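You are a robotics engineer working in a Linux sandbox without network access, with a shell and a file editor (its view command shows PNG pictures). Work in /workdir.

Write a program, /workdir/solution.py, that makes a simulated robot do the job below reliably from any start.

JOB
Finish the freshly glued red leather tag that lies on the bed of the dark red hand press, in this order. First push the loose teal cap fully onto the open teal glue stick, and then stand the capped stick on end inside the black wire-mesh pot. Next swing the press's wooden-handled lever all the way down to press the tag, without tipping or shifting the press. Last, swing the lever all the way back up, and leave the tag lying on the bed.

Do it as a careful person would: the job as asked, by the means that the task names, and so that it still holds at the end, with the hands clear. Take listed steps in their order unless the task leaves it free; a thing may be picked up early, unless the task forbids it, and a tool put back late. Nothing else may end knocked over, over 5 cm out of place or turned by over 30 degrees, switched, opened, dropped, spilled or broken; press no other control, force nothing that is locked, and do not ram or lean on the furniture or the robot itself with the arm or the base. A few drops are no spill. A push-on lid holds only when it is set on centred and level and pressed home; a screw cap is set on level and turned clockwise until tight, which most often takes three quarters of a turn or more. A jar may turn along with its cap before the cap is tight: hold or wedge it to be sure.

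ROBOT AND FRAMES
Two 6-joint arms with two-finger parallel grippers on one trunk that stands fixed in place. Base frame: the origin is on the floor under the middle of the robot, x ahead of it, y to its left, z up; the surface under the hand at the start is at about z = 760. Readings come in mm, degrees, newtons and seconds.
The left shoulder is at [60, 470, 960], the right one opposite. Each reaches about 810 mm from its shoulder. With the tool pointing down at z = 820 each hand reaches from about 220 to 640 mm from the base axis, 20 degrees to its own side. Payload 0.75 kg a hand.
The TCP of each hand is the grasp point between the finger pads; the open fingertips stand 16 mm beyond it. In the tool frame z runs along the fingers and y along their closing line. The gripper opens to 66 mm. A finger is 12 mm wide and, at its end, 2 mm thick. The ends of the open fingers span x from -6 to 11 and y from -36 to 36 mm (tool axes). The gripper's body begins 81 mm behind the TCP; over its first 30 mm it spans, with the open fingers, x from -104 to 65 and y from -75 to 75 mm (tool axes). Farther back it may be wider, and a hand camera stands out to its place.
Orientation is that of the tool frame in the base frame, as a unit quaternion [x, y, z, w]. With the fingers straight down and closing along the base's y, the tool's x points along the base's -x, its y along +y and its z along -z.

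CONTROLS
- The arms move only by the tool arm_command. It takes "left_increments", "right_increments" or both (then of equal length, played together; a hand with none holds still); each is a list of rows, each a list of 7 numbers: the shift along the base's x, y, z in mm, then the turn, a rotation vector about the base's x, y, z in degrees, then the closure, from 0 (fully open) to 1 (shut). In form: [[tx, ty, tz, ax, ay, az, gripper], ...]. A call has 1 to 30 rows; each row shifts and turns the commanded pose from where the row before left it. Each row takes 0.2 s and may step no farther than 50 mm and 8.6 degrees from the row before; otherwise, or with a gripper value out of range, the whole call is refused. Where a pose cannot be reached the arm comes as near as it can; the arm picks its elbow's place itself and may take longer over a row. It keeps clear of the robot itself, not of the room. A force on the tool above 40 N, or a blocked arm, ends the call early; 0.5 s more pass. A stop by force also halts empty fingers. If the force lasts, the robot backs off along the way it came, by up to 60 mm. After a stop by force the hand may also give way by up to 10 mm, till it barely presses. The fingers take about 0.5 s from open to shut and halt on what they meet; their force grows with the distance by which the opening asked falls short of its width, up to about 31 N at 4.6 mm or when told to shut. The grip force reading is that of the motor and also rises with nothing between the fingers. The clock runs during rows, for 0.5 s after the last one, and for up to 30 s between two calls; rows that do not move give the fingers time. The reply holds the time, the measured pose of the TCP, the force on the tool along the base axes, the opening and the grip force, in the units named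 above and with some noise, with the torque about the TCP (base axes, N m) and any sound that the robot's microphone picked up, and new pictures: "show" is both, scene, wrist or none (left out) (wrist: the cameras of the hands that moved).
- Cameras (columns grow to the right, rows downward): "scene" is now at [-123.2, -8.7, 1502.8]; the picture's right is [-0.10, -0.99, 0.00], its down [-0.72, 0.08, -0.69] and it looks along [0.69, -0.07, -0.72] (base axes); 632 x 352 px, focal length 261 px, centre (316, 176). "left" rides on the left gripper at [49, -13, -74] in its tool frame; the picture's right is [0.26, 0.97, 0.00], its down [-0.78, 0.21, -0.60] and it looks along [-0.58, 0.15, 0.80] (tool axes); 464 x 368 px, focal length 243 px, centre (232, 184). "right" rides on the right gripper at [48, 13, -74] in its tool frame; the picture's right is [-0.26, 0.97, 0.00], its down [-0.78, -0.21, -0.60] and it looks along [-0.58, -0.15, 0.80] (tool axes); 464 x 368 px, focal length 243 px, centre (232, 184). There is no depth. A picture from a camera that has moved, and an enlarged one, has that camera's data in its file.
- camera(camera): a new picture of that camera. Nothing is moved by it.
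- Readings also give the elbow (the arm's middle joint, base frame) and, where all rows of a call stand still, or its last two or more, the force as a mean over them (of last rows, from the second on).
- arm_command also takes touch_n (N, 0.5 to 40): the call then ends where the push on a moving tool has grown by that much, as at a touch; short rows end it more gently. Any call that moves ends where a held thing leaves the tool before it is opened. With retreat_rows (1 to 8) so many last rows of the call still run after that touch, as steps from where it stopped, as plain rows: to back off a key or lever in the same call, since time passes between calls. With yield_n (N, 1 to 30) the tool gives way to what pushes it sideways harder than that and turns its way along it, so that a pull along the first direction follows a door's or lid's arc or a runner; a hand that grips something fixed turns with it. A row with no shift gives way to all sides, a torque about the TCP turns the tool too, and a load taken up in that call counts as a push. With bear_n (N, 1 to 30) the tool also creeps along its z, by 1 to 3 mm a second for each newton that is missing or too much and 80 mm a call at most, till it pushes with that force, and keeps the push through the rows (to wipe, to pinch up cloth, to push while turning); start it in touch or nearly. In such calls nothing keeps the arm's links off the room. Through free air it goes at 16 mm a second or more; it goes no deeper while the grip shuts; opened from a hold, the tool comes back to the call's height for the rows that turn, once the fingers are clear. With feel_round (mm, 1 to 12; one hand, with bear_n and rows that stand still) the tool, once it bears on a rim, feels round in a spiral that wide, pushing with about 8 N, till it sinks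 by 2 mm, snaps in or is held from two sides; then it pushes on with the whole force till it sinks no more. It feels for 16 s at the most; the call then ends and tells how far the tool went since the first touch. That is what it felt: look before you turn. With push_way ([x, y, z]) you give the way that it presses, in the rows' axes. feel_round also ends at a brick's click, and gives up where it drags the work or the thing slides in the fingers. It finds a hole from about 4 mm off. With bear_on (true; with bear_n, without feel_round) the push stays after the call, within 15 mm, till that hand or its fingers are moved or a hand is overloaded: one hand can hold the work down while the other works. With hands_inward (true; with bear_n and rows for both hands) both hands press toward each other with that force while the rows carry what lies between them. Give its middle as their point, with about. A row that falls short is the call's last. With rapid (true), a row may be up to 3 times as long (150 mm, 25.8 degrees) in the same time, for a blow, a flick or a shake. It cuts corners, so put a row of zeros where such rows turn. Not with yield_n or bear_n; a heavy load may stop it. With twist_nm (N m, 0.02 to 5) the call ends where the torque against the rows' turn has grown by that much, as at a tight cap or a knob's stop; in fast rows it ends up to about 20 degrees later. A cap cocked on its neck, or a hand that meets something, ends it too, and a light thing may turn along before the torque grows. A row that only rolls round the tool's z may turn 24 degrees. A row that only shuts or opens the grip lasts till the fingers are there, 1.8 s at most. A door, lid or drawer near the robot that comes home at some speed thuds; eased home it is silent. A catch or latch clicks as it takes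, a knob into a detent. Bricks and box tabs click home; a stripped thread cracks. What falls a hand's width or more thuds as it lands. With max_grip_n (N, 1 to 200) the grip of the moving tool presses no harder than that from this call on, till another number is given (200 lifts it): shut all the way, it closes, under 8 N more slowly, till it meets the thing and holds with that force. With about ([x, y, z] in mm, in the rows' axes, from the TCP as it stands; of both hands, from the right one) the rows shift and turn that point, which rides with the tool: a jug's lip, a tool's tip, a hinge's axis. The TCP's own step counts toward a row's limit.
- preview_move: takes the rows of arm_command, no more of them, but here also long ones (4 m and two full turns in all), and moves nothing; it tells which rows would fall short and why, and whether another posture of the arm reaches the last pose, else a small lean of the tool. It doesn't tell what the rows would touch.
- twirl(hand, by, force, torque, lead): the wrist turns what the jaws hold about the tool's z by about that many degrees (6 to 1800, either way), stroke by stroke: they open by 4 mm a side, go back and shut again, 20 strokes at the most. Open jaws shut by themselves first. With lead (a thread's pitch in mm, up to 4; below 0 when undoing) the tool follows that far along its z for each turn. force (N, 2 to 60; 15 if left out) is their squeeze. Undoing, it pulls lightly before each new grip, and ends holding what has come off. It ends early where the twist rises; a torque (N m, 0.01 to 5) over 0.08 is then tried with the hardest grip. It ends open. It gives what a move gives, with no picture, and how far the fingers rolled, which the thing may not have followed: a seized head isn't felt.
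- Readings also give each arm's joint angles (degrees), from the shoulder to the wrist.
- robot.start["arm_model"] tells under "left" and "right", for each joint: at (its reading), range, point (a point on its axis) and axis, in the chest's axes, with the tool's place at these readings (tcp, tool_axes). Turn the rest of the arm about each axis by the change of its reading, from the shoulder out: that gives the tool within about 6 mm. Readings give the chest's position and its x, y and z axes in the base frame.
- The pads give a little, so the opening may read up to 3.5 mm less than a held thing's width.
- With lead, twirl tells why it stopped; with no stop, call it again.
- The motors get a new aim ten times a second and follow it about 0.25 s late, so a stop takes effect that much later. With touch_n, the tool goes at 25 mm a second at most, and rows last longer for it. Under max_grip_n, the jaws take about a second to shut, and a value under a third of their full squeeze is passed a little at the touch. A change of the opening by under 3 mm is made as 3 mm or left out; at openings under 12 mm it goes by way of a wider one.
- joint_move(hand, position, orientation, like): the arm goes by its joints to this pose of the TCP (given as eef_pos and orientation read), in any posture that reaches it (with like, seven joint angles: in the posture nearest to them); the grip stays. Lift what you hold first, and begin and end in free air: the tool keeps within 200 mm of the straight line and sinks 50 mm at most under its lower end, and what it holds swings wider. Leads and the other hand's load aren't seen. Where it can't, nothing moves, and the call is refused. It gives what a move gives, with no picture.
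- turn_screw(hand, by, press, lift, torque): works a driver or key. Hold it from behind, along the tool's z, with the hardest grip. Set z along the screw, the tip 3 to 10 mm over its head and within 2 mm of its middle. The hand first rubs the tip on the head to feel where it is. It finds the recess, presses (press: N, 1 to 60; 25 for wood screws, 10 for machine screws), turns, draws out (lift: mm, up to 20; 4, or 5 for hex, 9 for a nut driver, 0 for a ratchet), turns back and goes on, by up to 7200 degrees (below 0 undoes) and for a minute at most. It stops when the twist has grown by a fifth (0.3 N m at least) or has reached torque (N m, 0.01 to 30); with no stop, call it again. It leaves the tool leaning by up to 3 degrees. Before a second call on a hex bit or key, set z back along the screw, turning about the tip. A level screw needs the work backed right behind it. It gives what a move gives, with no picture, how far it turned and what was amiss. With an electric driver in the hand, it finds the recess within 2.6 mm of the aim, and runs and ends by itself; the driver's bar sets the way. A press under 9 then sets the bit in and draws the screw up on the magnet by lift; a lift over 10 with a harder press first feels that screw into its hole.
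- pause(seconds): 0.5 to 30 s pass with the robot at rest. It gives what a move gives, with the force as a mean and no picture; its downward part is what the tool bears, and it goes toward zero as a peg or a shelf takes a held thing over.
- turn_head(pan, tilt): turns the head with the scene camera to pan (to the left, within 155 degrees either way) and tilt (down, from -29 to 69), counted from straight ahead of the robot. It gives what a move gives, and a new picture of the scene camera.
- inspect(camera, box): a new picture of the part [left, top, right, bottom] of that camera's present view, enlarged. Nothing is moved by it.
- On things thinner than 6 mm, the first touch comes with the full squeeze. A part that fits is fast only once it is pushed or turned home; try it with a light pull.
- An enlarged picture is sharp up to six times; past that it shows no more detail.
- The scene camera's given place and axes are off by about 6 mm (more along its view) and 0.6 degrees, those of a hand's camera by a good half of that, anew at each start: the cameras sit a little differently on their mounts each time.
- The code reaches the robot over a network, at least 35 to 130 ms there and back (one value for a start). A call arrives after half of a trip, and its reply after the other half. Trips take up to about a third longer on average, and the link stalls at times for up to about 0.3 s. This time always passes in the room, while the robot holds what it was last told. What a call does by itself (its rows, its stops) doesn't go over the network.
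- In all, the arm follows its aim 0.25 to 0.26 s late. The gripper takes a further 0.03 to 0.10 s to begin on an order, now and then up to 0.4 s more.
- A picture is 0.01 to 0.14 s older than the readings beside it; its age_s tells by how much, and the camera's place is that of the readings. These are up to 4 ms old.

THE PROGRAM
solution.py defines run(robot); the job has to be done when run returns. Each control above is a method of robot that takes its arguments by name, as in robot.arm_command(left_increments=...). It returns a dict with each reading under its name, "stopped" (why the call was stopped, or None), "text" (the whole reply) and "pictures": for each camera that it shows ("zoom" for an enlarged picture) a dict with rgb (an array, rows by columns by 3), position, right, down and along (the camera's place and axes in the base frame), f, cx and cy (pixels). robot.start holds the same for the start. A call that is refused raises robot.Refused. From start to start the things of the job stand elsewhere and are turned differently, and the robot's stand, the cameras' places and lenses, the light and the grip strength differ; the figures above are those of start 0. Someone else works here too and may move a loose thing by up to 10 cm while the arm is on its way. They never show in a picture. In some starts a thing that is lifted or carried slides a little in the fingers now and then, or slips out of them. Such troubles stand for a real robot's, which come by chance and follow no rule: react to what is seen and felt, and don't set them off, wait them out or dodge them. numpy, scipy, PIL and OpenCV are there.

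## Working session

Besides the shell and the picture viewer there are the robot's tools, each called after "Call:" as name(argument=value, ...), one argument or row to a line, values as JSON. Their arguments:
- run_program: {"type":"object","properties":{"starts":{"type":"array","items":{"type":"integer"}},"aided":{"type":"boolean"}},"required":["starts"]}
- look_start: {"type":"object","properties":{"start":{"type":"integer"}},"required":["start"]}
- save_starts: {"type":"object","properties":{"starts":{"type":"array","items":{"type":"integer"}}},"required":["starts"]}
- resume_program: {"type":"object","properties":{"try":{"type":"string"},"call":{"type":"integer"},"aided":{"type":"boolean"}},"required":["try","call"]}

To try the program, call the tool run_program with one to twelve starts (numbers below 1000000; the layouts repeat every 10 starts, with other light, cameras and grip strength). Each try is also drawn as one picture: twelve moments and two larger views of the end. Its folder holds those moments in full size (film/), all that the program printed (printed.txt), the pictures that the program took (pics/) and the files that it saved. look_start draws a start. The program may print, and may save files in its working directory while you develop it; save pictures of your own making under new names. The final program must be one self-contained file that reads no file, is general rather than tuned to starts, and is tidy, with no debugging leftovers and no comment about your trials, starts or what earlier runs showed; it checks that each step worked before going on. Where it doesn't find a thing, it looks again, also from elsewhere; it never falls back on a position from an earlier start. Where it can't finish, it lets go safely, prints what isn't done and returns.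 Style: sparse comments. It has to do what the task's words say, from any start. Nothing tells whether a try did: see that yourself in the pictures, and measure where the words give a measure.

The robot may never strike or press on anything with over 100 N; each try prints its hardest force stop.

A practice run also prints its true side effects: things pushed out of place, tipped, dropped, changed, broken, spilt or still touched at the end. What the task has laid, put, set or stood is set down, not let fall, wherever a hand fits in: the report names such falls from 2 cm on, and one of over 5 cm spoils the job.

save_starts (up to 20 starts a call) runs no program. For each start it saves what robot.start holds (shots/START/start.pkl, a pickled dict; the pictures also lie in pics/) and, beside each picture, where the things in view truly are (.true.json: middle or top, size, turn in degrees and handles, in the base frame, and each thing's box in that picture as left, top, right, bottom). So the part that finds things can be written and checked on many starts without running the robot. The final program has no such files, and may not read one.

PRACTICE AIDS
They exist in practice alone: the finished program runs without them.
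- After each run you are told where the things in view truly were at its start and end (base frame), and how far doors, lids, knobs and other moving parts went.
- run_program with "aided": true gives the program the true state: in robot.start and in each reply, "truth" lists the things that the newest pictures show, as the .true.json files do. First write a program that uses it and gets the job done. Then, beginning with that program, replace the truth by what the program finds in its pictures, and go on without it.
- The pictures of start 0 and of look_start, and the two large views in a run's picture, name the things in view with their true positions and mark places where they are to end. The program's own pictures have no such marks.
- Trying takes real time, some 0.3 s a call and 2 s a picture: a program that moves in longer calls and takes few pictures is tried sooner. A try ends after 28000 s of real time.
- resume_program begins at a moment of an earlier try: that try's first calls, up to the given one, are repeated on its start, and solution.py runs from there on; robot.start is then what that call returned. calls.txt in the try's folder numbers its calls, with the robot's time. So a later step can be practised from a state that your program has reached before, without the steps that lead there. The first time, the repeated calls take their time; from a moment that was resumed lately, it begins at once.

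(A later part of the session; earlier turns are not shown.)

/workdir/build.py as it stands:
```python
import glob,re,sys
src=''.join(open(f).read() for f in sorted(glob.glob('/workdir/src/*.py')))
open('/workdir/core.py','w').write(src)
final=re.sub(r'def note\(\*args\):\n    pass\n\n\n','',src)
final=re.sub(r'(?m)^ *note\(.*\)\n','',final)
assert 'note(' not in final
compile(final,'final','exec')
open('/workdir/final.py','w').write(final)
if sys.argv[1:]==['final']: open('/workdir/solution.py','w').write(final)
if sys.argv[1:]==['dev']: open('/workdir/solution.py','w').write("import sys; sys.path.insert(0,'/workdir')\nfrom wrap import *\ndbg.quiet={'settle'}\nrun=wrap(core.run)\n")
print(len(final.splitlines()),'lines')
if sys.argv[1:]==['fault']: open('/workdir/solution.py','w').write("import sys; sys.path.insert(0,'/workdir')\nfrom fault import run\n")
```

```bash
cd /workdir && cat src/a_base.py src/b_see.py
```

```text
"""Cap the glue stick, stand it in the mesh pot, then work the press lever down and up."""
import cv2
import numpy as np
from scipy.optimize import least_squares
from scipy.spatial.transform import Rotation

UP = np.array([0.0, 0.0, 1.0])
TABLE = 760.0
JOINTS = [0, 1, 3, 4, 5, 6]
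DEAD_BAND = np.radians([0.12, 1.0, 0.35, 0.3, 0.3, 0.4])
REACH = 592.0
OPENING = 66.0
TIP = np.array([3.6, 0.0, 16.0])
MOUNT = np.array([48.3, 12.6, -73.7])
FINGER = np.array([[14.7, 47.5, -15.0], [8.7, 32.8, 16.0], [-1.4, 32.75, 16.0], [-17.2, 36.9, -30.0]])
FINGER_HULLS = [np.array([[9.5, 0, 17], [9.5, 2, 17], [-1.4, 0, 17], [19, 0, -30], [19, 21, -30], [-22, 0, -45], [-22, 30, -45]]),
                np.array([[20, 3, -30], [20, 22, -30], [26, 4, -38], [26, 30, -38], [26, 36, -50], [-22, 4, -50], [-22, 36, -50]])]

RADIUS = 10.0
CAP_HEIGHT = 20.4
LABEL = (13.3, 57.1)
STICK_HEIGHT = 74.0
SEAT = 59.2
POT_RADIUS, POT_HEIGHT, POT_FLOOR = 40.0, 98.0, 4.0

PIVOT = np.array([0.0, 0.0, 50.0])
LEVER_UP = 48.0
HANDLE = ((133.0, 23.0), (190.0, 32.0))
HANDLE_RADIUS = 12.2
GROOVE = np.array([8.7, 0.0, 16.0])
GROOVE_GAP = 14.0
PUSH = (158.0, 37.5)


class Trouble(Exception):
    """A step did not work out."""


def note(*args):
    pass


# ---------------------------------------------------------------- geometry

def unit(v):
    return v / np.maximum(np.linalg.norm(v, axis=-1, keepdims=True), 1e-12)


def norm(v):
    return float(np.linalg.norm(v))


def turn(vector):
    return Rotation.from_rotvec(vector).as_matrix()


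def turn_of(matrix):
    return Rotation.from_matrix(matrix).as_rotvec()


def angle(a, b):
    return float(np.degrees(np.arccos(np.clip(unit(a) @ unit(b), -1, 1))))


def swing(a, b):
    """The shortest turn that takes direction a to direction b."""
    return turn(unit(np.cross(a, b)) * np.radians(angle(a, b)))


def level(heading):
    return np.array([np.cos(np.radians(heading)), np.sin(np.radians(heading)), 0.0])


def heading_of(v):
    return float(np.degrees(np.arctan2(v[1], v[0])))


def between(heading, other):
    return (heading - other + 180) % 360 - 180


def attitude(heading, tilt):
    """Tool frame with the fingers pointing down, leaning by tilt toward heading."""
    return turn(UP * np.radians(heading)) @ turn([0, -np.radians(tilt), 0]) @ np.diag([-1.0, 1.0, -1.0])


# ---------------------------------------------------------------- pictures

class View:
    """A picture with its camera."""

    def __init__(self, picture):
        self.rgb = picture['rgb']
        self.at = np.array(picture['position'], float)
        self.axes = np.array([picture['right'], picture['down'], picture['along']], float).T
        self.f = float(picture['f'])
        self.centre = np.array([picture['cx'], picture['cy']], float)
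        self.size = np.array(self.rgb.shape[1::-1])
        self.cache = {}
        self.hidden = np.zeros(self.rgb.shape[:2], np.uint8)

    def project(self, points):
        c = (points - self.at) @ self.axes
        return self.centre + self.f * c[..., :2] / np.maximum(c[..., 2:], 1.0)

    def ray(self, pixels):
        u = (np.asarray(pixels, float) - self.centre) / self.f
        return unit(np.concatenate([u, np.ones(u.shape[:-1] + (1,))], -1) @ self.axes.T)

    def on_level(self, pixels, z):
        d = self.ray(pixels)
        return self.at + d * (z - self.at[2]) / np.minimum(d[..., 2:], -1e-3)

    def scale(self, point):
        return self.f / max((point - self.at) @ self.axes[:, 2], 1.0)

    def inside(self, pixels, margin=3):
        return np.all((pixels > margin) & (pixels < self.size - margin), -1)

    def hide(self, points):
        """Leave out what lies behind the hull of these points."""
        pixels = np.clip(self.project(points), -8000, 8000).astype(np.int32)
        cv2.fillConvexPoly(self.hidden, cv2.convexHull(pixels), 1)

    def visible(self, pixels):
        u = np.clip(pixels, 0, self.size - 1).astype(int)
        return self.inside(pixels) & (self.hidden[u[..., 1], u[..., 0]] == 0)

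    def channel(self, name):
        if name not in self.cache:
            r, g, b = np.moveaxis(self.rgb.astype(np.float32), -1, 0)
            self.cache[name] = {'teal': lambda: (g + b) / 2 - r,
                                'tint': lambda: cv2.GaussianBlur((g + b) / 2 - r, (0, 0), 2),
                                'pale': lambda: r.copy(),
                                'shade': lambda: g.copy(),
                                'light': lambda: g.copy(),
                                'red': lambda: 70 * np.log((r + 15) / (g + 15)),
                                'wood': lambda: 100 * np.log((g + 15) / (b + 15)),
                                'dark': lambda: -80 * np.log(r + g + b + 40)}[name]()
        return self.cache[name]

    def sample(self, name, pixels):
        u = (pixels - 0.5).astype(np.float32)
        flat = u.reshape(-1, u.shape[-2], 2)
        values = cv2.remap(self.channel(name), flat[..., 0], flat[..., 1], cv2.INTER_LINEAR,
                           borderMode=cv2.BORDER_REPLICATE)
        return values.reshape(u.shape[:-1])

    def edges(self, name, pixels, normals, reach):
        """Along each normal, the place and height of the channel's steepest fall."""
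        steps = np.arange(-reach - 1, reach + 1.01, 0.5)
        along = normals[:, ::-1] * [-1, 1]
        line = pixels[:, None] + steps[:, None] * normals[:, None]
        profile = np.mean([self.sample(name, line + k * along[:, None]) for k in range(-2, 3)], 0)
        fall = cv2.GaussianBlur(profile[:, :-4] - profile[:, 4:], (7, 1), 1.2)
        if name == 'shade':
            fall = np.abs(fall) * 3
        i = np.clip(fall.argmax(1), 1, fall.shape[1] - 2)
        a, b, c = (fall[np.arange(len(i)), i + k] for k in (-1, 0, 1))
        shift = steps[2 + i] + 0.5 * np.clip(0.5 * (a - c) / np.minimum(a - 2 * b + c, -1e-6), -1, 1)
        return pixels + shift[:, None] * normals, b * self.visible(pixels)


def fit_outline(view, outline, start, reaches, prior):
    """Fit outline(x) -> (pixels, normals, channels) to the picture's edges.

    Returns x and, for each outline point, whether an edge lies on it."""
    x = np.array(start, float)
    for reach in reaches:
        pixels, normals, names = outline(x)
        found, height = np.zeros_like(pixels), np.zeros(len(pixels))
        for name in set(names):
            k = names == name
            found[k], height[k] = view.edges(name, pixels[k], normals[k], reach)
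        seen = height > 6

        def misfit(step):
            return np.r_[seen * np.sum((outline(x + step)[0] - found) * normals, 1), prior(x + step)]

        result = least_squares(misfit, np.zeros(len(x)), loss='cauchy', f_scale=max(reach / 6, 0.4), max_nfev=15)
        x = x + result.x
    return x, seen & (np.abs(result.fun[:len(seen)]) < 1.2)


def round_outline(view, parts, base, axis):
    """Outline points of a turned body.

    A part is (kind, radius, height, extent, count, channel, middle): both 'side' lines from height to
    extent, or that share of the 'near' or 'far' arc at height; an 'end' is whichever arc is in outline."""
    to_camera = view.at - base
    above = to_camera @ axis
    e1 = to_camera - above * axis
    distance = norm(e1)
    e1 = unit(e1)
    e2 = np.cross(axis, e1)
    rows, names = [], []
    for kind, r, h, extent, n, name, middle in parts:
        limb = np.arccos(min(r / max(distance, 1e-6), 0.999))
        if kind == 'end':
            kind = 'far' if (above - h) * (h - middle) > 0 else 'near'
        if kind == 'side':
            heights, around = np.tile(np.linspace(h, extent, n // 2), 2), np.repeat([limb, -limb], n // 2)
        elif kind == 'near':
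            heights, around = np.full(n, h), np.linspace(-extent, extent, n) * limb
        else:
            heights, around = np.full(n, h), np.pi + np.linspace(-extent, extent, n) * (np.pi - limb)
        rows.append(np.c_[np.full(n, r), heights, around, np.full(n, kind == 'side'), np.full(n, (kind == 'near') * np.sign(h - middle))])
        names += [name] * n
    r, h, around, side, up = np.vstack(rows).T[:, :, None]
    radial = np.cos(around) * e1 + np.sin(around) * e2
    points = base + h * axis + r * radial
    tangents = side * axis + (1 - side) * np.cross(axis, radial)
    pixels = view.project(points)
    normals = unit(view.project(points + 0.05 * tangents) - pixels)[:, ::-1] * [1, -1]
    outward = view.project(points + np.where(up, up * axis, radial)) - pixels
    normals *= np.sign(np.sum(normals * outward, 1))[:, None]
    return pixels, normals, np.array(names)


class Body:
    """The pose of a turned body: the middle of its foot and its axis."""

    def __init__(self, base, axis, score=0.0):
        self.base, self.axis, self.score = np.array(base, float), unit(np.array(axis, float)), score
        self.shares = []

    def point(self, height):
        return self.base + height * self.axis

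    def upright(self):
        return angle(self.axis, UP) < 12

    def reversed(self, height):
        return Body(self.point(height), -self.axis, self.score)

    def hull(self, radius, height):
        e = unit(np.cross(self.axis, [0.31, 0.83, 0.47]))
        ring = radius * turn(np.outer(np.arange(16) * np.pi / 8, self.axis)) @ e
        return np.vstack([self.base + ring, self.point(height) + ring])

    def moved(self, x, pivot):
        e = unit(np.cross(self.axis, [0.31, 0.83, 0.47]))
        axis = unit(self.axis + (x[3] * e + x[4] * np.cross(self.axis, e)) / 50)
        return Body(self.point(pivot) + x[:3] - pivot * axis, axis)


def merits(view, outline, ways, shifts, across):
    """How well outline(shift) lies on the picture's edges, for each of the shifts along the ways."""
    pixels, normals, names = outline(np.zeros(3))
    trials = pixels + np.tensordot(shifts, [outline(way)[0] - pixels for way in ways], 1)
    total = np.zeros(len(shifts))
    for name in set(names) - {'shade'}:
        at, step = trials[:, names == name], across * normals[names == name]
        total += (np.clip(view.sample(name, at - step) - view.sample(name, at + step), -15, 25) * view.visible(at)).sum(1)
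    return total / len(pixels)


def search(view, outline, middle, span):
    """The shift of up to span mm that lays the outline best on edges."""
    step = max(span / 12, 0.8)
    ticks = np.arange(-span, span + 0.01, step)
    ways = np.array([*view.axes.T[:2], unit(middle - view.at)])
    shifts = np.stack(np.meshgrid(ticks, ticks, span * np.linspace(-1, 1, 7)), -1).reshape(-1, 3)
    merit = merits(view, outline, ways, shifts, max(1.2 * step * view.scale(middle), 1.5))
    return shifts[(merit - np.abs(shifts).sum(1) / (10 * span)).argmax()] @ ways


def scan(view, outline, places):
    """The best place on the table round each of the places, with its merit."""
    ticks = np.arange(-30, 30.1, 3.0)
    shifts = np.stack(np.meshgrid(ticks, ticks), -1).reshape(-1, 2)
    for place in places:
        merit = merits(view, lambda shift: outline(place + shift), np.eye(3)[:2], shifts, max(3 * view.scale(place), 1.5))
        yield merit.max(), place + np.r_[shifts[merit.argmax()], 0]


def table_places(view):
    places = np.array([[x, y, TABLE] for x in range(220, 840, 60) for y in range(-600, 601, 60)])
    return places[view.inside(view.project(places), -10)]


def share(hit, visible):
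    return float(hit.sum() / max(visible.sum(), 0.3 * len(hit)))


def fit_body(view, parts, guess, span, hold_axis=0.02, hold_place=0.0):
    """Fit a turned body that lies within span mm of the guess."""
    pivot = parts[0][6]
    scale = view.scale(guess.point(pivot))

    def outline(x):
        body = guess.moved(np.r_[x, 0, 0], pivot)
        return round_outline(view, parts, body.base, body.axis)

    x = np.r_[search(view, outline, guess.point(pivot), span), 0, 0]
    for reaches, hold in (((max(2 * scale, 4), max(scale, 3)), max(hold_axis, 0.5)), ((3, 2), hold_axis)):
        x, hit = fit_outline(view, outline, x, reaches, lambda x: np.r_[x[:3] * hold_place, x[3:] * hold])
    body = guess.moved(x, pivot)
    visible = view.visible(outline(x)[0])
    body.score = share(hit, visible)
    cuts = np.cumsum([part[4] for part in parts])[:-1]
    body.shares = [share(*part) for part in zip(np.split(hit, cuts), np.split(visible, cuts))]
    note('fit', view, outline(x)[0][visible], hit[visible])
    return body


def fit_freely(view, parts, guess, span, most=7):
    """Like fit_body; while the fit is poor, guesses that lean to and from the camera by up to most are tried too."""
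    best = fit_body(view, parts, guess, span)
    across, middle = unit(np.cross(guess.axis, view.at - guess.base)), parts[0][6]
    for lean in (3.5, -3.5, 7, -7, 14, -14, 22, -22):
        if best.score < 0.8 and abs(lean) <= most:
            axis = turn(across * np.radians(lean)) @ guess.axis
            best = max(best, fit_body(view, parts, Body(guess.point(middle) - middle * axis, axis), span), key=lambda b: b.score)
    return best


# ---------------------------------------------------------------- the things

class Shape:
    """A teal thing: its height, the height to grip it at, its edges, and the bounds of its teal patch."""

    def __init__(self, name, height, grip, parts, teal):
        self.name, self.height, self.grip, self.parts, self.teal = name, height, grip, parts, teal
        heights = [part[2] for part in teal]
        self.middle = (min(heights) + max(heights)) / 2


def seated(parts):
    return [(kind, r, h + SEAT, extent + SEAT * (kind == 'side'), n, name, 35) for kind, r, h, extent, n, name, _ in parts]


SHELL = [('side', RADIUS, 1.5, CAP_HEIGHT - 2.5, 24, 'teal', 10), ('end', 9.4, CAP_HEIGHT, 0.7, 18, 'teal', 10),
         ('end', RADIUS, 0, 0.9, 18, 'teal', 10)]
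CROWN = [('near', 9.35, CAP_HEIGHT, 0.9, 18, 'shade', 10)]
BAND = [('side', RADIUS, LABEL[0] + 1.5, LABEL[1] - 3, 40, 'teal', 35),
        ('near', RADIUS, LABEL[0], 0.85, 14, 'teal', 35), ('near', RADIUS, LABEL[1], 0.85, 14, 'teal', 35)]
KNOB = [('end', 9.5, 0.3, 0.8, 8, 'pale', 35)]
GLUE = [('side', 7.5, 69, 72, 6, 'pale', 60), ('end', 6.5, 73.6, 0.6, 10, 'pale', 60)]
POT = [('side', 39, 12, 86, 20, 'dark', 50), ('far', POT_RADIUS, 97, 1.0, 40, 'dark', 97), ('near', 39.5, 1, 0.9, 16, 'dark', 50)]

CAP = Shape('cap', CAP_HEIGHT, 6.5, SHELL + CROWN, SHELL)
OPEN = Shape('open stick', STICK_HEIGHT, 50.0, BAND + KNOB + GLUE,
             [('side', RADIUS, 15, 45, 8, 'teal', 35), BAND[1], ('near', RADIUS, LABEL[1], 0.65, 6, 'teal', 35)])
CAPPED = Shape('capped stick', SEAT + CAP_HEIGHT, 72.0, BAND + KNOB + seated(SHELL[:2] + CROWN), BAND[:2] + seated(SHELL[:2]))
SHAPES = (CAP, OPEN, CAPPED)
WAYS = np.array([level(a)[:2] for a in range(0, 360, 15)])


def grip_point(shape, body):
    return body.point(shape.grip) if body.upright() else body.point(max(shape.grip, 10)) - 3 * UP


def teal_blobs(view, scale):
    """Outlines of the teal patches that could be the cap or the stick, at about this many pixels a mm."""
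    grey = np.median(view.rgb[::4, ::4].reshape(-1, 3), 0) + 1.0
    balanced = cv2.GaussianBlur(view.rgb, (0, 0), 0.8) * np.clip(grey[1] / grey, 0.8, 1.25)
    r, g, b = np.moveaxis(balanced, -1, 0)
    mask = (g - r > 0.24 * g) & (g - r > 10) & (b - r > 0.45 * (g - r)) & (b - r < 1.3 * (g - r)) & (view.hidden == 0)
    mask = mask.astype(np.uint8)
    for operation, radius in ((cv2.MORPH_CLOSE, 2.0), (cv2.MORPH_OPEN, 1.3)):
        size = 2 * int(radius * scale + 0.5) + 1
        mask = cv2.morphologyEx(mask, operation, cv2.getStructuringElement(cv2.MORPH_ELLIPSE, (size, size)))
    contours, _ = cv2.findContours(mask, cv2.RETR_EXTERNAL, cv2.CHAIN_APPROX_NONE)
    return [c[:, 0] + 0.5 for c in contours if 90 < cv2.contourArea(c) / scale ** 2 < 4000 and view.inside(c[:, 0], 1).all()]


def blob_middle(blob):
    return (blob.min(0) + blob.max(0)) / 2


def blob_misfit(view, shape, body, blob):
    """By how many mm the body's teal outline and the patch differ in each direction."""
    pixels = round_outline(view, shape.teal, body.base, body.axis)[0]
    return ((pixels @ WAYS.T).max(0) - (blob @ WAYS.T).max(0) - 0.5) / view.scale(body.point(shape.middle))


def fit_blob(view, shape, blob, guess):
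    """Bring a body's outline round a patch; gives the body and the mean misfit."""
    middle = view.at + view.ray(blob_middle(blob)) * norm(guess.point(shape.middle) - view.at)
    guess = Body(middle - shape.middle * guess.axis, guess.axis)
    result = least_squares(lambda x: np.r_[blob_misfit(view, shape, guess.moved(x, shape.middle), blob), x[3:] * 0.3, x[:3] * 0.01],
                           np.zeros(5), loss='soft_l1', f_scale=0.5, max_nfev=15)
    return guess.moved(result.x, shape.middle), float(np.abs(result.fun[:len(WAYS)]).mean())


def postures(view, shape, blob):
    """The ways in which the shape, standing or lying on the table, would give this patch."""
    found = []
    for axis in [UP] + [level(a) for a in range(0, 360, 10)]:
        z = TABLE + (shape.middle if axis is UP else RADIUS)
        middle = view.on_level(blob_middle(blob), z)
        pixels = round_outline(view, shape.teal, middle - shape.middle * axis, axis)[0]
        body = Body(2 * middle - view.on_level(blob_middle(pixels), z) - shape.middle * axis, axis)
        found.append((float(np.abs(blob_misfit(view, shape, body, blob)).mean()), body))
    lying = min(found[1:], key=lambda f: f[0])
    turned = min((f for f in found[1:] if f[1].axis @ lying[1].axis < -0.8), key=lambda f: f[0])
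    return [f for f in (found[0], lying, turned) if f[0] < 2.5]


def identify(view, blob):
    """The merit, shape and pose of the thing on the table that best explains a patch."""
    options = [(0.0, None, None)]
    for shape in SHAPES:
        for misfit, guess in postures(view, shape, blob):
            body = fit_body(view, shape.parts, guess, 3, 1.0, 0.2)
            body.base, body.axis = guess.base, UP if guess.upright() else unit(body.axis * [1, 1, 0])
            options.append((body.score - misfit / 8 + 0.1 * body.axis[2], shape, body))
    note('identify', [(shape.name, round(float(merit), 2), int(body.axis[2])) for merit, shape, body in options[1:]])
    return max(options, key=lambda option: option[0])


def teal_things(view, enlarge):
    """What each likely teal patch within the arms' reach is, judged from an enlarged picture of it."""
    found = []
    for blob in teal_blobs(view, view.scale(view.on_level(view.centre, TABLE))):
        place = view.on_level(blob_middle(blob), TABLE + 25)
        if place[0] < 720 and abs(place[1]) < 520 and any(postures(view, shape, blob) for shape in SHAPES):
            close = enlarge(place, 60)
            blobs = teal_blobs(close, close.scale(place))
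            if blobs:
                found.append(identify(close, min(blobs, key=lambda blob: norm(blob_middle(blob) - close.project(place)))))
    return found


def likeliest(things, *shapes):
    """The shape and pose of the best find of one of these shapes."""
    finds = [thing for thing in things if thing[1] in shapes and thing[0] > 0.6]
    return max(finds, key=lambda thing: thing[0], default=(0, None, None))[1:]


def hollow(view, cap):
    """Whether the cap's end at its crown's place is in fact the open one: a crown is smooth in colour."""
    face = np.array([cap.hull(radius, CAP_HEIGHT)[16:] for radius in np.linspace(1, 7.3, 12)])
    tints = view.sample('tint', view.project(face)).ravel()
    places = np.c_[face.reshape(-1, 3) - cap.base, np.ones(len(tints))]
    rough = np.std(tints - places @ np.linalg.lstsq(places, tints, rcond=1e-6)[0]) / (abs(tints.mean()) + 8)
    note('face', float(100 * rough), angle(view.at - cap.point(CAP_HEIGHT), cap.axis))
    return rough > 0.025


def find_pot(view):
    _, base = max(scan(view, lambda base: round_outline(view, POT, base, UP), table_places(view)), key=lambda f: f[0])
    pot = fit_body(view, POT, Body(base, UP), 4, 3.0, 0.2)
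    note('pot', pot.base, np.array(pot.shares))
    return Body(view.on_level(view.project(pot.point(50)), TABLE + 50) - 50 * UP, UP) if pot.score > 0.6 else None


def stick_in(view, pot):
    """The capped stick as a find if it stands or leans in the pot, whose rim and mesh break its teal patch up."""
    _, base = next(scan(view, lambda base: round_outline(view, CAPPED.parts, base, pot.axis), [pot.point(POT_FLOOR)]))
    stick = fit_body(view, CAPPED.parts, Body(base, pot.axis), 3, 0.5, 0.2)
    note('in pot', stick.base, stick.score, np.array(stick.shares))
    if stick.score > 0.48 and stick.upright():
        return [(1.0, CAPPED, Body(stick.base, UP))]
    view.hide(pot.hull(POT_RADIUS, POT_HEIGHT))
    tints = view.channel('tint')[view.hidden > 0]
    area = np.sum(tints > np.median(tints) + 15) / view.scale(pot.point(50)) ** 2
    note('teal in pot', float(area))
    return [(0.65, CAPPED, Body(pot.point(POT_FLOOR), [0.5, 0, 1]))] if area > 450 else []


def clutter(view, spot):
    """The sharpest change of brightness on the table round a spot."""
    rings = view.project(np.array([[spot + radius * level(a) for a in range(0, 360, 10)] for radius in range(0, 55, 6)]))
    return float(np.abs(np.diff(view.sample('dark', rings), axis=0)).max()) if view.inside(rings, 0).all() else 60.0


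class Press:
    """The press's frame (on the table under the pivot, x from the handle to the pivot) and its lever's rise."""

    def __init__(self, origin, axes, rise=LEVER_UP):
        self.origin, self.axes, self.rise = np.array(origin, float), axes, rise
        self.score = self.tag = self.handle = 0.0

    def point(self, local):
        return self.origin + np.asarray(local, float) @ self.axes.T

    def on_lever(self, out, up, rise=None):
        return self.point(PIVOT + turn([0, np.radians(self.rise if rise is None else rise), 0]) @ [-out, 0, up])

    def raise_onto(self, body, eye):
        """A thing that was taken to be on the table but is seen against the bed or the plate rests on that."""
        for height, front, back in ((30.0, -88, -16), (14.5, -185, -88)):
            shift = (eye - body.base) * height / (eye - body.base)[2]
            x, y, _ = self.axes.T @ (body.point(10) + shift - self.origin)
            if front < x < back and abs(y) < 44:
                return Body(body.base + shift, body.axis)
        return body

    def moved(self, x):
        middle = np.array([-60, 0, 40.0])
        axes = self.axes @ turn(x[3:6] / 100)
        return Press(self.point(middle + x[:3]) - axes @ middle, axes, self.rise + x[6] / 3)


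# Edges of the press's left half: start, end, outward, half height, rounding, count, channel. The tag's comes first.
PRESS_EDGES = [((-86, 18, 31), (-28, 18, 31), (0, -1, 0), -1, 0, 6, 'light'),
               ((-85, 42.1, 28.5), (-19, 42.1, 28.5), (0, 1, 0), 1.5, 0, 12, 'light'),
               ((-88, 22, 28.5), (-88, 39, 28.5), (-1, 0, 0), 1.5, 0, 6, 'light'),
               ((-15.6, 27, 28.5), (-15.6, 39, 28.5), (1, 0, 0), 1.5, 0, 5, 'light'),
               ((-182, 41, 7.2), (-105, 41, 7.2), (0, 1, 0), 2.2, 5, 12, 'red'),
               ((-185, 4, 7.2), (-185, 39, 7.2), (-1, 0, 0), 2.2, 5, 5, 'red'),
               ((19, 32, 7.2), (19, 40, 7.2), (1, 0, 0), 2.2, 5, 3, 'red'),
               ((-171, 28.3, 14.5), (-153, 28.3, 14.5), (0, 1, 0), 0, 0, 4, 'wood'),
               ((-173.2, 3, 14.5), (-173.2, 25, 14.5), (-1, 0, 0), 0, 0, 4, 'wood'),
               ((-150.5, 3, 14.5), (-150.5, 25, 14.5), (1, 0, 0), 0, 0, 4, 'wood')]
TAG_POINTS, DOME_POINTS = 12, 16


def press_outline(view, press):
    points, planes, names = [], [], []

    def add(start, end, outward, half, rounding, count, name):
        plane = unit(np.cross(end - start, start - view.at))
        plane *= np.sign(plane @ outward)
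        points.append(np.linspace(start, end, count) + rounding * plane + half * np.sign(plane[2]) * UP)
        planes.append(np.tile(plane, (count, 1)))
        names.extend([name] * count)

    for start, end, outward, *rest in PRESS_EDGES:
        for mirror in np.array([[1, 1, 1], [1, -1, 1]]):
            add(press.point(start * mirror), press.point(end * mirror), press.axes @ (outward * mirror), *rest)
    foot, tip = (press.on_lever(*place) for place in HANDLE)
    axis, sight = unit(tip - foot), tip - view.at
    across = unit(np.cross(axis, sight))
    for k in (1, -1):
        add(foot + 5 * axis, tip - 3 * axis, k * across, 0, HANDLE_RADIUS, 10, 'wood')
    around = np.radians(np.linspace(-85, 85, DOME_POINTS))[:, None]
    plane = unit(np.cos(around) * unit(np.cross(sight, across)) + np.sin(around) * across - HANDLE_RADIUS * sight / (sight @ sight))
    dome = plane @ (HANDLE_RADIUS ** 2 * np.eye(3) + (8 ** 2 - HANDLE_RADIUS ** 2) * np.outer(axis, axis))
    points.append(tip + dome / np.sqrt(np.sum(dome * plane, 1))[:, None])
    planes.append(plane)
    names.extend(['wood'] * DOME_POINTS)
    return view.project(np.vstack(points)), unit((np.vstack(planes) @ view.axes)[:, :2]), np.array(names)


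def fit_press(view, guess, span, hold_lever=100.0, hold_level=0.05):
    def outline(x):
        return press_outline(view, guess.moved(np.r_[x, 0, 0, 0, 0]))

    middle = guess.point([-60, 0, 40])
    shift = search(view, lambda shift: outline(shift @ guess.axes), middle, span)
    hold = np.array([0.02, 0.02, 0.02, hold_level, hold_level, 0.05, hold_lever])
    x, hit = fit_outline(view, outline, np.r_[shift @ guess.axes, 0, 0, 0, 0], (14, 8, 5, 3, 2), lambda x: x * hold)
    press = guess.moved(x)
    visible = view.visible(outline(x)[0])
    press.score, press.tag, press.handle = share(hit, visible), hit[:TAG_POINTS].mean(), hit[-DOME_POINTS:].mean()
    note('fit', view, outline(x)[0][visible], hit[visible])
    note('press', press.origin, np.degrees(turn_of(press.axes)), press.rise, press.score, press.tag, press.handle)
    return press


def search_press(view):
    size = int(50 * view.scale(view.on_level(view.centre, TABLE)))
    redness = cv2.blur(np.clip(view.channel('red'), 0, 50), (size, size))
    places = table_places(view)
    u = np.clip(view.project(places), 0, view.size - 1).astype(int)
    places = places[np.argsort(-redness[u[:, 1], u[:, 0]])[:8]]
    options = []
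    for yaw in range(-180, 180, 10):
        axes = turn(UP * np.radians(yaw))
        for merit, middle in scan(view, lambda middle: press_outline(view, Press(middle + 100 * axes[:, 0], axes)), places):
            options.append((merit, Press(middle + 100 * axes[:, 0], axes)))
    return max(options, key=lambda option: option[0])[1]


def find_press(view, last):
    press = last and fit_press(view, last, 6, 0.3, 1.0)
    if not press or press.score < 0.7:
        press = fit_press(view, search_press(view), 6, 0.3, 1.0)
    press.origin = view.on_level(view.project(press.origin), TABLE)
    press.axes = swing(press.axes[:, 2], UP) @ press.axes
    return press if press.score > 0.55 else None
```

```bash
cd /workdir && cat src/c_arm.py src/d_plan.py; cat f.sh s.sh; cat wrap.py
```

```text
# ---------------------------------------------------------------- arms

def finger_outline(view, place):
    pixels, normals = [], []
    for corners in (FINGER, FINGER * [1, -1, 1]):
        u = view.project((corners - place[:3] - view.at) @ turn(place[3:] / 100) + view.at)
        for i, share in enumerate((np.linspace(0.05, 0.95, 14), np.linspace(0.2, 0.8, 5), np.linspace(0.05, 0.95, 14))):
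            normal = unit(u[i + 1] - u[i])[::-1] * [1, -1]
            pixels.append(u[i] + share[:, None] * (u[i + 1] - u[i]))
            normals.append(np.tile(normal * np.sign(normal @ (u[i] - u.mean(0))), (len(share), 1)))
    pixels = np.vstack(pixels)
    return pixels, np.vstack(normals), np.array(['dark'] * len(pixels))


class Arm:
    def __init__(self, robot, side):
        self.robot, self.side = robot, side
        self.sign = 1 if side == 'left' else -1
        model = robot.start['arm_model'][side]
        chest = np.array(robot.start['chest position'])
        self.rest = np.radians(np.array(model['at'])[JOINTS])
        self.points = np.array(model['point'])[JOINTS] + chest
        self.axes = unit(np.array(model['axis'])[JOINTS])
        self.rest_p = np.array(model['tcp']) + chest
        self.rest_r = Rotation.from_matrix(np.array(model['tool_axes']).T).as_matrix()
        self.limits = np.radians(np.array(model['range'])[JOINTS])
        self.shoulder = self.points[1]
        self.closure = 0.0
        self.sounds = []
        self.holding = self.held = None
        self.twist = np.eye(3)
        self.camera_shift, self.camera_turn = np.zeros(3), np.eye(3)
        self.read(robot.start)
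        self.rebase()
        self.lens = robot.start['pictures'][side]
        view = View(self.lens)
        self.mount_p, self.mount_r = self.r.T @ (view.at - self.p), self.r.T @ view.axes
        self.calibrated = False

    def read(self, reply):
        self.reply = reply
        if reply.get('heard'):
            self.sounds += reply['heard'].replace(',', ' ').split()
        self.p = np.array(reply[self.side + '_eef_pos'])
        self.r = Rotation.from_quat(reply[self.side + '_orientation']).as_matrix() @ self.twist
        self.q = np.radians(np.array(reply[self.side + '_joint angles'])[JOINTS])
        self.gap = reply[self.side + '_finger_gap']
        self.force = np.array(reply.get(self.side + '_mean force', reply[self.side + '_wrist_force']))
        return reply

    def rebase(self):
        self.aim_p, self.aim_r, self.bias = self.p.copy(), self.r.copy(), np.zeros(6)

    def anchor(self):
        """Command the pose that the tool is at."""
        position, orientation, like = (self.reply[self.side + key] for key in ('_eef_pos', '_orientation', '_joint angles'))
        self.rebase()
        self.read(self.robot.joint_move(hand=self.side, position=position, orientation=orientation, like=like))

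    def forward(self, q):
        r, t, points, axes = np.eye(3), np.zeros(3), [], []
        for point, axis, step in zip(self.points, self.axes, turn(self.axes * (q - self.rest)[:, None])):
            points.append(r @ point + t)
            axes.append(r @ axis)
            t = t + r @ (point - step @ point)
            r = r @ step
        p = r @ self.rest_p + t
        return p, r @ self.rest_r @ self.twist, np.vstack([np.cross(axes, p - np.array(points)).T, np.array(axes).T])

    def inverse(self, p, r, near=None):
        q = np.array(self.q if near is None else near)
        weight = np.array([1, 1, 1, 200, 200, 200])
        for _ in range(30):
            p1, r1, jacobian = self.forward(q)
            jacobian = jacobian * weight[:, None]
            error = np.r_[p - p1, turn_of(r @ r1.T)] * weight
            step = np.linalg.solve(jacobian.T @ jacobian + 25 * np.eye(6), jacobian.T @ error)
            q += step * min(1.0, 0.3 / max(np.abs(step).max(), 1e-9))
            if np.abs(step).max() < 1e-6:
                break
        return q

    def bearing(self, point):
        return heading_of(point - self.shoulder)

    def wrist(self, p, r):
        return p - 200 * r @ self.twist[2]

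    def stretch(self, p, r):
        return norm(self.wrist(p, r) - self.shoulder)

    def tip(self):
        return self.p + self.r @ TIP

    def play(self, poses, rest=0, may_stop=False, **options):
        """Command the poses, one a row, and learn where the joints rest against their command."""
        before = self.inverse(self.p, self.r)
        rows, p, r = [], self.aim_p, self.aim_r
        trail, aim = before + self.bias, before
        for p1, r1 in poses:
            p1 = p1 - max(self.stretch(p1, r1) - REACH - 6, 0) * unit(self.wrist(p1, r1) - self.shoulder)
            rows.append([float(v) for v in (*(p1 - p), *np.degrees(turn_of(r1 @ r.T)), self.closure)])
            p, r = p1, r1
            aim = self.inverse(p, r, aim)
            trail = np.clip(trail, aim - DEAD_BAND, aim + DEAD_BAND)
        rows += [[0.0] * 6 + [self.closure]] * rest
        for i in range(0, len(rows), 30):
            self.read(self.robot.arm_command(**{self.side + '_increments': rows[i:i + 30]}, **options))
            if self.reply['stopped']:
                note('stopped', self.reply['stopped'])
                self.rebase()
                if may_stop:
                    return False
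                raise Trouble(f'the {self.side} arm was stopped')
        self.aim_p, self.aim_r = p, r
        if poses and (norm(p - self.p) > 60 or norm(turn_of(r @ self.r.T)) > 0.2):
            self.anchor()
            raise Trouble(f'the {self.side} arm fell short')
        if poses:
            self.bias = trail - self.inverse(self.p, self.r)
        return True

    def line(self, p, r, step, start=None):
        p0, r0 = start or (self.aim_p, self.aim_r)
        twist = turn_of(r @ r0.T)
        n = int(max(norm(p - p0) / step, np.degrees(norm(twist)) / 6)) + 1
        return [(p0 + (p - p0) * k / n, turn(twist * k / n) @ r0) for k in range(1, n + 1)]

    def move(self, p, r=None, step=25, **options):
        return self.play(self.line(np.array(p, float), self.aim_r if r is None else r, step), **options)

    def steer(self, p, r, step=8, **options):
        """Move so that the joints, which trail by their friction, come to rest at this pose."""
        now = self.inverse(self.p, self.r)
        return self.shift_joints(now, self.inverse(p, r) - now, step, **options)

    def shift_joints(self, now, need, step=8, **options):
        lead = self.bias + np.sign(need) * np.minimum(DEAD_BAND, 0.6 * DEAD_BAND + 0.5 * np.abs(need))
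        n = int(norm(self.forward(now + need)[0] - self.p) / step) + 1
        poses = [(self.aim_p, self.aim_r)]
        for k in range(0 if n > 1 else 1, n + 1):
            poses += self.line(*self.forward(now + lead + need * k / n)[:2], 25, poses[-1])
        return self.play(poses[1:], **options)

    def trace(self, poses, start, bias, **options):
        """Lead the joints by their friction along the poses, so that the tool passes through them."""
        q, rows = self.inverse(*start), [(self.aim_p, self.aim_r)]
        for pose in poses:
            last, q = q, self.inverse(*pose, q)
            lead = bias + DEAD_BAND * np.clip(10 * (q - last) / norm(q - last), -1, 1)
            rows += self.line(*self.forward(q + lead)[:2], 25, rows[-1])
        return self.play(rows[1:], **options)

    def settle(self, p, r, within=1.0, tries=8, point=TIP, step=8):
        """Bring a point of the tool to its place at this pose, by the arm's readings."""
        goal = p + r @ point
        for attempt in range(tries):
            miss = goal - self.p - self.r @ point
            now = self.inverse(self.p, self.r)
            jacobian = self.forward(now)[2]
            at_point = jacobian[:3] + np.cross(jacobian[3:].T, self.r @ point).T
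            need = self.inverse(p, r) - now
            if np.degrees(norm(turn_of(r @ self.r.T))) < 0.8 or attempt >= 3:
                if norm(miss) < within:
                    return True
                need[3:] = 0
                need[:3] = np.linalg.solve(at_point[:, :3], miss)
            need[np.abs(need) * np.maximum(np.linalg.norm(at_point, axis=0), 100) < 0.35 * within] = 0
            self.shift_joints(now, need, step)
            note('settle', np.degrees(need), np.degrees(self.inverse(self.p, self.r) - now), np.degrees(self.bias), goal - self.p - self.r @ point)
        return norm(goal - self.p - self.r @ point) < within

    def lower(self, depth):
        """Go down in short steps till the tool stays behind, then stop pushing; tells whether it did."""
        start, r, bias = self.p, self.r, self.bias
        need = self.inverse(start - depth * UP, r) - self.inverse(start, r)
        lead = bias + DEAD_BAND * np.clip(need / np.radians(0.4), -1, 1)
        gone = []
        for asked in np.arange(4, depth + 24, 4):
            self.move(*self.forward(self.inverse(start - asked * UP, r) + lead)[:2])
            gone.append(start[2] - self.p[2])
            note('advance', float(asked), gone[-1], self.force[2])
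            if len(gone) > 4 and gone[-1] - gone[-4] < 2.5:
                self.bias = bias
                self.shift_joints(self.inverse(self.p, self.r), np.zeros(6))
                return True
        return False

    def push_in(self, force):
        """Feel round for a seat below, push down onto it, and take the load off again."""
        if self.play([], rest=3, may_stop=True, bear_n=force, feel_round=2.5, push_way=[0, 0, -1]):
            self.anchor()

    def grip(self, gap, **options):
        self.closure = float(np.clip(1 - gap / OPENING, 0, 1))
        self.play([], rest=2, **options)

    def place(self, view, p, r):
        """Give a picture the hand camera's place at this pose of the tool, and leave the fingers out of it."""
        view.at, view.axes = p + r @ (self.mount_p + self.camera_shift), r @ self.camera_turn @ self.mount_r
        for hull in FINGER_HULLS:
            for k in (1, -1):
                view.hide(p + ((hull + [0, self.gap / 2 + 0.5, 0]) * [1, k, 1]) @ r.T)
        return view

    def foresee(self, p, r):
        return self.place(View(self.lens), p, r)

    def view_of(self, picture):
        view = View(picture)
        r = Rotation.from_matrix(view.axes @ self.mount_r.T).as_matrix()
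        self.p, self.r = view.at - r @ self.mount_p, r @ self.twist
        return self.place(view, self.p, self.r)

    def look(self):
        return self.view_of(self.robot.camera(camera=self.side)['pictures'][self.side])

    def zoom(self, points, margin):
        """An enlarged picture of the place of these points, with a margin in mm."""
        box = frame(self.foresee(self.p, self.r), points, margin)
        return self.view_of(self.robot.inspect(camera=self.side, box=box)['pictures']['zoom'])

    def in_hand(self, body):
        return Body(self.r.T @ (body.base - self.p), self.r.T @ body.axis, body.score)

    def in_room(self, body):
        return Body(self.r @ body.base + self.p, self.r @ body.axis, body.score)

    def correct(self, rotation):
        """The tool is truly turned by this much from where it is read."""
        change = self.r.T @ rotation @ self.r
        self.twist, self.r, self.aim_r = (Rotation.from_matrix(r @ change).as_matrix() for r in (self.twist, self.r, self.aim_r))
        note('twist', np.degrees(turn_of(self.twist)))

    def level_by(self, body):
        """Correct the tool's attitude by a thing seen standing; gives that thing's corrected pose."""
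        if not body.upright():
            return body
        relative = self.in_hand(body)
        self.correct(swing(body.axis, UP))
        return self.in_room(relative)

    def past_load(self, view):
        if self.holding:
            view.hide(self.in_room(self.held).hull(RADIUS + 1.5, self.holding.height))
        return view

    def calibrate(self):
        """Find where the hand's camera sits from the outline of the open fingers."""
        view = self.look()
        view.hidden[:] = 0
        view.at, view.axes = MOUNT * [1, -self.sign, 1], self.r.T @ view.axes
        span = np.arange(-10.5, 10.6, 1.5)
        shifts = np.stack(np.meshgrid(span, span, span), -1).reshape(-1, 3)
        pixels, normals, _ = finger_outline(view, np.zeros(6))
        slopes = [finger_outline(view, np.eye(6)[i])[0] - pixels for i in range(3)]
        trial = pixels + np.tensordot(shifts, slopes, 1)
        contrast = view.sample('dark', trial - 3 * normals) - view.sample('dark', trial + 3 * normals)
        best = shifts[np.clip(contrast, -15, 30).mean(1).argmax()]
        x, hit = fit_outline(view, lambda x: finger_outline(view, x), np.r_[best, 0, 0, 0], (6, 4, 2),
                             lambda x: x[3:] * 0.6)
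        note('mount', x, hit.mean())
        self.calibrated = hit.mean() >= 0.7
        if self.calibrated:
            self.camera_shift, self.camera_turn = view.at + x[:3] - self.mount_p, turn(x[3:] / 100)


def frame(view, points, margin):
    """A box of the picture's shape round the points."""
    points = np.atleast_2d(points)
    pixels = view.project(points)
    half = (pixels.max(0) - pixels.min(0)) / 2 + margin * view.scale(points.mean(0))
    half = view.size / 2 * np.clip((half / (view.size / 2)).max(), 1 / 6, 1)
    middle = np.clip((pixels.max(0) + pixels.min(0)) / 2, half, view.size - half)
    return [int(round(v)) for v in (*(middle - half), *(middle + half))]


# ---------------------------------------------------------------- ways for the arms

def cylinder_distance(points, body, radius, height):
    along = (points - body.base) @ body.axis
    out = np.linalg.norm(points - body.base - along[:, None] * body.axis, axis=1) - radius
    over = np.abs(along - height / 2) - height / 2
    return np.hypot(np.maximum(out, 0), np.maximum(over, 0)) + np.minimum(np.maximum(out, over), 0)


def press_cylinders(press):
    pivot = press.point(PIVOT)
    return [(Body(pivot, press.on_lever(198, 30) - pivot), 17, 202),
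            (Body(press.point([0, -26, 45]), press.axes[:, 1]), 22, 52),
            *((Body(press.point([-90, y, 12]), press.axes[:, 0]), 21, 114) for y in (-27, 27)),
            *((Body(press.point([-190, y, 0]), press.axes[:, 0]), 17, 100) for y in (-31, 0, 31))]


def elbow_of(arm, wrist):
    way = unit(wrist - arm.shoulder)
    half = min(norm(wrist - arm.shoulder) / 2, 302)
    return arm.shoulder + half * way + np.sqrt(303 ** 2 - half ** 2) * unit(UP - way[2] * way)


def clearance(arm, p, r, gap, obstacles):
    """The least distance from hand, forearm and load to the obstacles, which are cylinders."""
    spheres = [(x, k * (gap / 2 + y), z, size) for k in (1, -1)
               for x, y, z, size in ((3.6, 2, 11, 6), (1, 6, -8, 12), (0, 10, -33, 19), (0, 12, -60, 25))]
    spheres += [(0, y, -92, 24) for y in (-55, -27, 0, 27, 55)]
    spheres += [(-80, 0, -110, 32), (-40, 0, -110, 22), (55, -13 * arm.sign, -85, 15), (0, 0, -135, 35), (0, 0, -175, 38)]
    if arm.holding:
        spheres += [(*arm.held.point(height), 13) for height in np.arange(9, arm.holding.height, 16)]
    spheres = np.array(spheres, float)
    wrist = arm.wrist(p, r)
    forearm = np.linspace(wrist, elbow_of(arm, wrist), 8)
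    points = np.vstack([p + spheres[:, :3] @ r.T, forearm])
    sizes = np.r_[spheres[:, 3], 42, 48, [30] * 6]
    return min(((cylinder_distance(points, *obstacle) - sizes).min() for obstacle in obstacles), default=100.0)


def pose_cost(arm, p, r, gap, obstacles):
    """Penalties for a stretched arm, a straight or doubled wrist and a near obstacle."""
    wrist = arm.wrist(p, r)
    forearm = unit(wrist - elbow_of(arm, wrist))
    pitch = np.degrees(np.arcsin(forearm[2]) - np.arctan2(r[2, 2], r[:, 2] @ level(arm.bearing(wrist))))
    stretch, bend = arm.stretch(p, r), angle(forearm, r[:, 2])
    return (0.3 * max(stretch - 565, 0) + 5 * max(stretch - REACH, 0) + 3 * max(16 - bend, bend - 112, 0)
            + 20 * max(12 - bend, 0) + max(-pitch, 0) + 3 * max(25 - clearance(arm, p, r, gap, obstacles), 0))


def best_heading(arm, tilt, tips, gap, obstacles):
    options = []
    for aside in (0, 10, -10, 20, -20, 30, -30, 45, -45, 60, -60, 80, -80):
        heading = arm.bearing(tips[0]) + aside
        r = attitude(heading, tilt)
        options.append((0.2 * abs(aside) + max(pose_cost(arm, tip - r @ TIP, r, gap, obstacles) for tip in tips), heading))
    return min(options)


def choose_hold(arms, places, obstacles):
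    """The arm, and the tilt of its hand, that best serve all the places, and a heading for each."""
    options = []
    for arm in arms:
        for tilt in (4, 12, 18, 24, 30, 35, 40, 46):
            found = [best_heading(arm, tilt, tips, gap, obstacles) for tips, gap in places]
            options.append((abs(tilt - 12) + 0.4 * max(tilt - 35, 0) ** 2 + sum(cost for cost, _ in found), arm, tilt, [heading for _, heading in found]))
    return min(options, key=lambda option: option[0])


def hold_cost(arm, heading, tilt, spot, backs, obstacles):
    """The cost of pointing the fingers at a spot from these distances."""
    r = attitude(heading, tilt)
    aside = abs(between(heading, arm.bearing(spot)))
    poses = max(pose_cost(arm, spot - r @ (TIP + [0, 0, back]), r, 34, obstacles) for back in backs)
    return poses + 0.1 * aside + 5 * max(aside - 115, 0)


def slanted_hold(arms, ways, *place):
    """The arm, heading and tilt that serve a place best, out of ways that are a heading, a tilt and a penalty."""
    options = [(hold_cost(arm, heading, tilt, *place), penalty, arm, heading, tilt) for arm in arms for heading, tilt, penalty in ways]
    cost, _, *hold = min(options, key=lambda option: option[0] + option[1] + 1000 * (option[0] > 95))
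    note('slanted', hold[0].side, np.array(hold[1:]), int(cost))
    if cost > 95:
        raise Trouble('there is no room for the hand')
    return hold


def raising_holds(body):
    """Headings and tilts from which the hand can turn a lying thing upright."""
    return [(heading_of(body.axis), -22), (heading_of(body.axis), -30), (heading_of(-body.axis), 40)]


def upright_tilt(held):
    """The hand's tilt at which what it holds is upright."""
    return float(np.degrees(np.arctan2(-held.axis[0], -held.axis[2])))


def setting_tilt(shape, held):
    """The tilt at which the hand clears the table and its load comes to stand, or else to lie."""
    low, high, slack = (-38, 50, 27) if shape is CAP else (-54, 72, 6)
    tilt = upright_tilt(held)
    if not low - slack < tilt < high + slack:
        tilt -= 90 * np.sign(tilt)
    return float(np.clip(tilt, low, high))


def route(arm, p, r, obstacles):
    """Poses from the commanded one to this one, over or round the obstacles."""
    start = (arm.aim_p, arm.aim_r)
    gap = max(arm.gap, OPENING * (1 - arm.closure))

    def within_reach(p, r):
        return p - max(arm.stretch(p, r) - REACH, 0) * level(arm.bearing(p)) * 1.1, r

    def room(pose):
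        return clearance(arm, *pose, gap, obstacles)

    if room((p, r)) < 0:
        raise Trouble('there is no room for the hand')
    enough = min(30, room(start) - 1, room((p, r)) - 1)
    options = []
    for back in (0, 80, 160):
        for rise in (None, 0, 30, 60, 100, 150, 200):
            vias = [] if rise is None else [
                within_reach(np.r_[a[0] - back * (a[0] > 220 + back), a[1], max(p[2], start[0][2]) + rise], b) for a, b in (start, (p, r))]
            poses = [start]
            for via in vias + [(p, r)]:
                poses += arm.line(*via, 22, poses[-1])
            options.append((min(map(room, poses)), poses[1:]))
            if options[-1][0] >= enough:
                note('route', back, rise, float(options[-1][0]))
                return poses[1:]
    least, poses = max(options, key=lambda option: option[0])
    note('route tight', float(least))
    if least < min(enough, 8):
        raise Trouble('no clear way for the arm')
    return poses


#!/bin/bash
# f.sh RUN : summary of a fault run
for d in /workdir/runs/$1*; do echo "== $(basename $d): $(grep -E 'FAULT|Trouble|Done|Not done|\] (push|hold|face|aside|slanted)' $d/notes.txt | sed -E 's/Done: .*/DONE/; s/ +/ /g; s/([0-9]\.[0-9])[0-9]+/\1/g' | cut -c1-${2:-70} | tr '\n' '|')"; done
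#!/bin/bash
# s.sh RUN : short summary
for d in /workdir/runs/$1*; do echo "== $(basename $d): $(grep -E 'Trouble|Done|Not done|\] push|\] hold|\] face|aside' $d/notes.txt | sed -E 's/\[[-0-9., ]+\]$//; s/Done: .*/DONE/' | cut -c1-90 | tr '\n' '|') rel x$(grep -c '\] rel' $d/notes.txt)"; done
import sys; sys.path.insert(0,'/workdir')
import core, cv2, pickle, numpy as np, os, traceback
from dev import Log
np.set_printoptions(precision=2, suppress=True, linewidth=200)
class Dbg:
    def __init__(s): s.n=0; s.robot=None; s.quiet=set()
    def __call__(s,*a):
        if not isinstance(a[0],str): a=('',)+a
        if a[0]=='fit':
            v,u,hit=a[1:4]; im=v.rgb[:,:,::-1].copy()
            for q,h in zip(u,hit): cv2.circle(im,(int(q[0]*8-4),int(q[1]*8-4)),8,(0,255,0) if h else (0,0,255),-1,cv2.LINE_AA,3)
            os.makedirs('dbg',exist_ok=True); s.n+=1; cv2.imwrite('dbg/%03d_c%03d.png'%(s.n,len(s.robot.log)-1 if s.robot else 0),im); return
        if a[0] in s.quiet: return
        print('[%d]'%(len(s.robot.log)-1 if s.robot else 0),*[round(x,2) if isinstance(x,float) else x for x in a])
dbg=Dbg(); core.note=dbg
def wrap(main):
    def run(robot):
        robot=Log(robot); dbg.robot=robot
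        old=sys.stdout; sys.stdout=open('notes.txt','w',buffering=1)
        try: main(robot)
        finally:
            sys.stdout=old; robot.save()
    return run
```

```bash
cd /workdir && sed -i 's/if area > 450 else/if area > 300 else/' src/b_see.py && cat > v/faults.json <<'E'
{"239":[["drop","cap",5,1.0,[0,0,0,0,0,0]]],
 "240":[["drop","cap",-85,0.0,[0,0,0,0,0,0]]],
 "241":[["drop","cap",-80,0.0,[0,0,0,0,0,0]]],
 "242":[["drop","capped stick",-115,0.0,[0,0,0,0,0,0]]]
}
E
python3 build.py fault
```

```text
1505 lines
```

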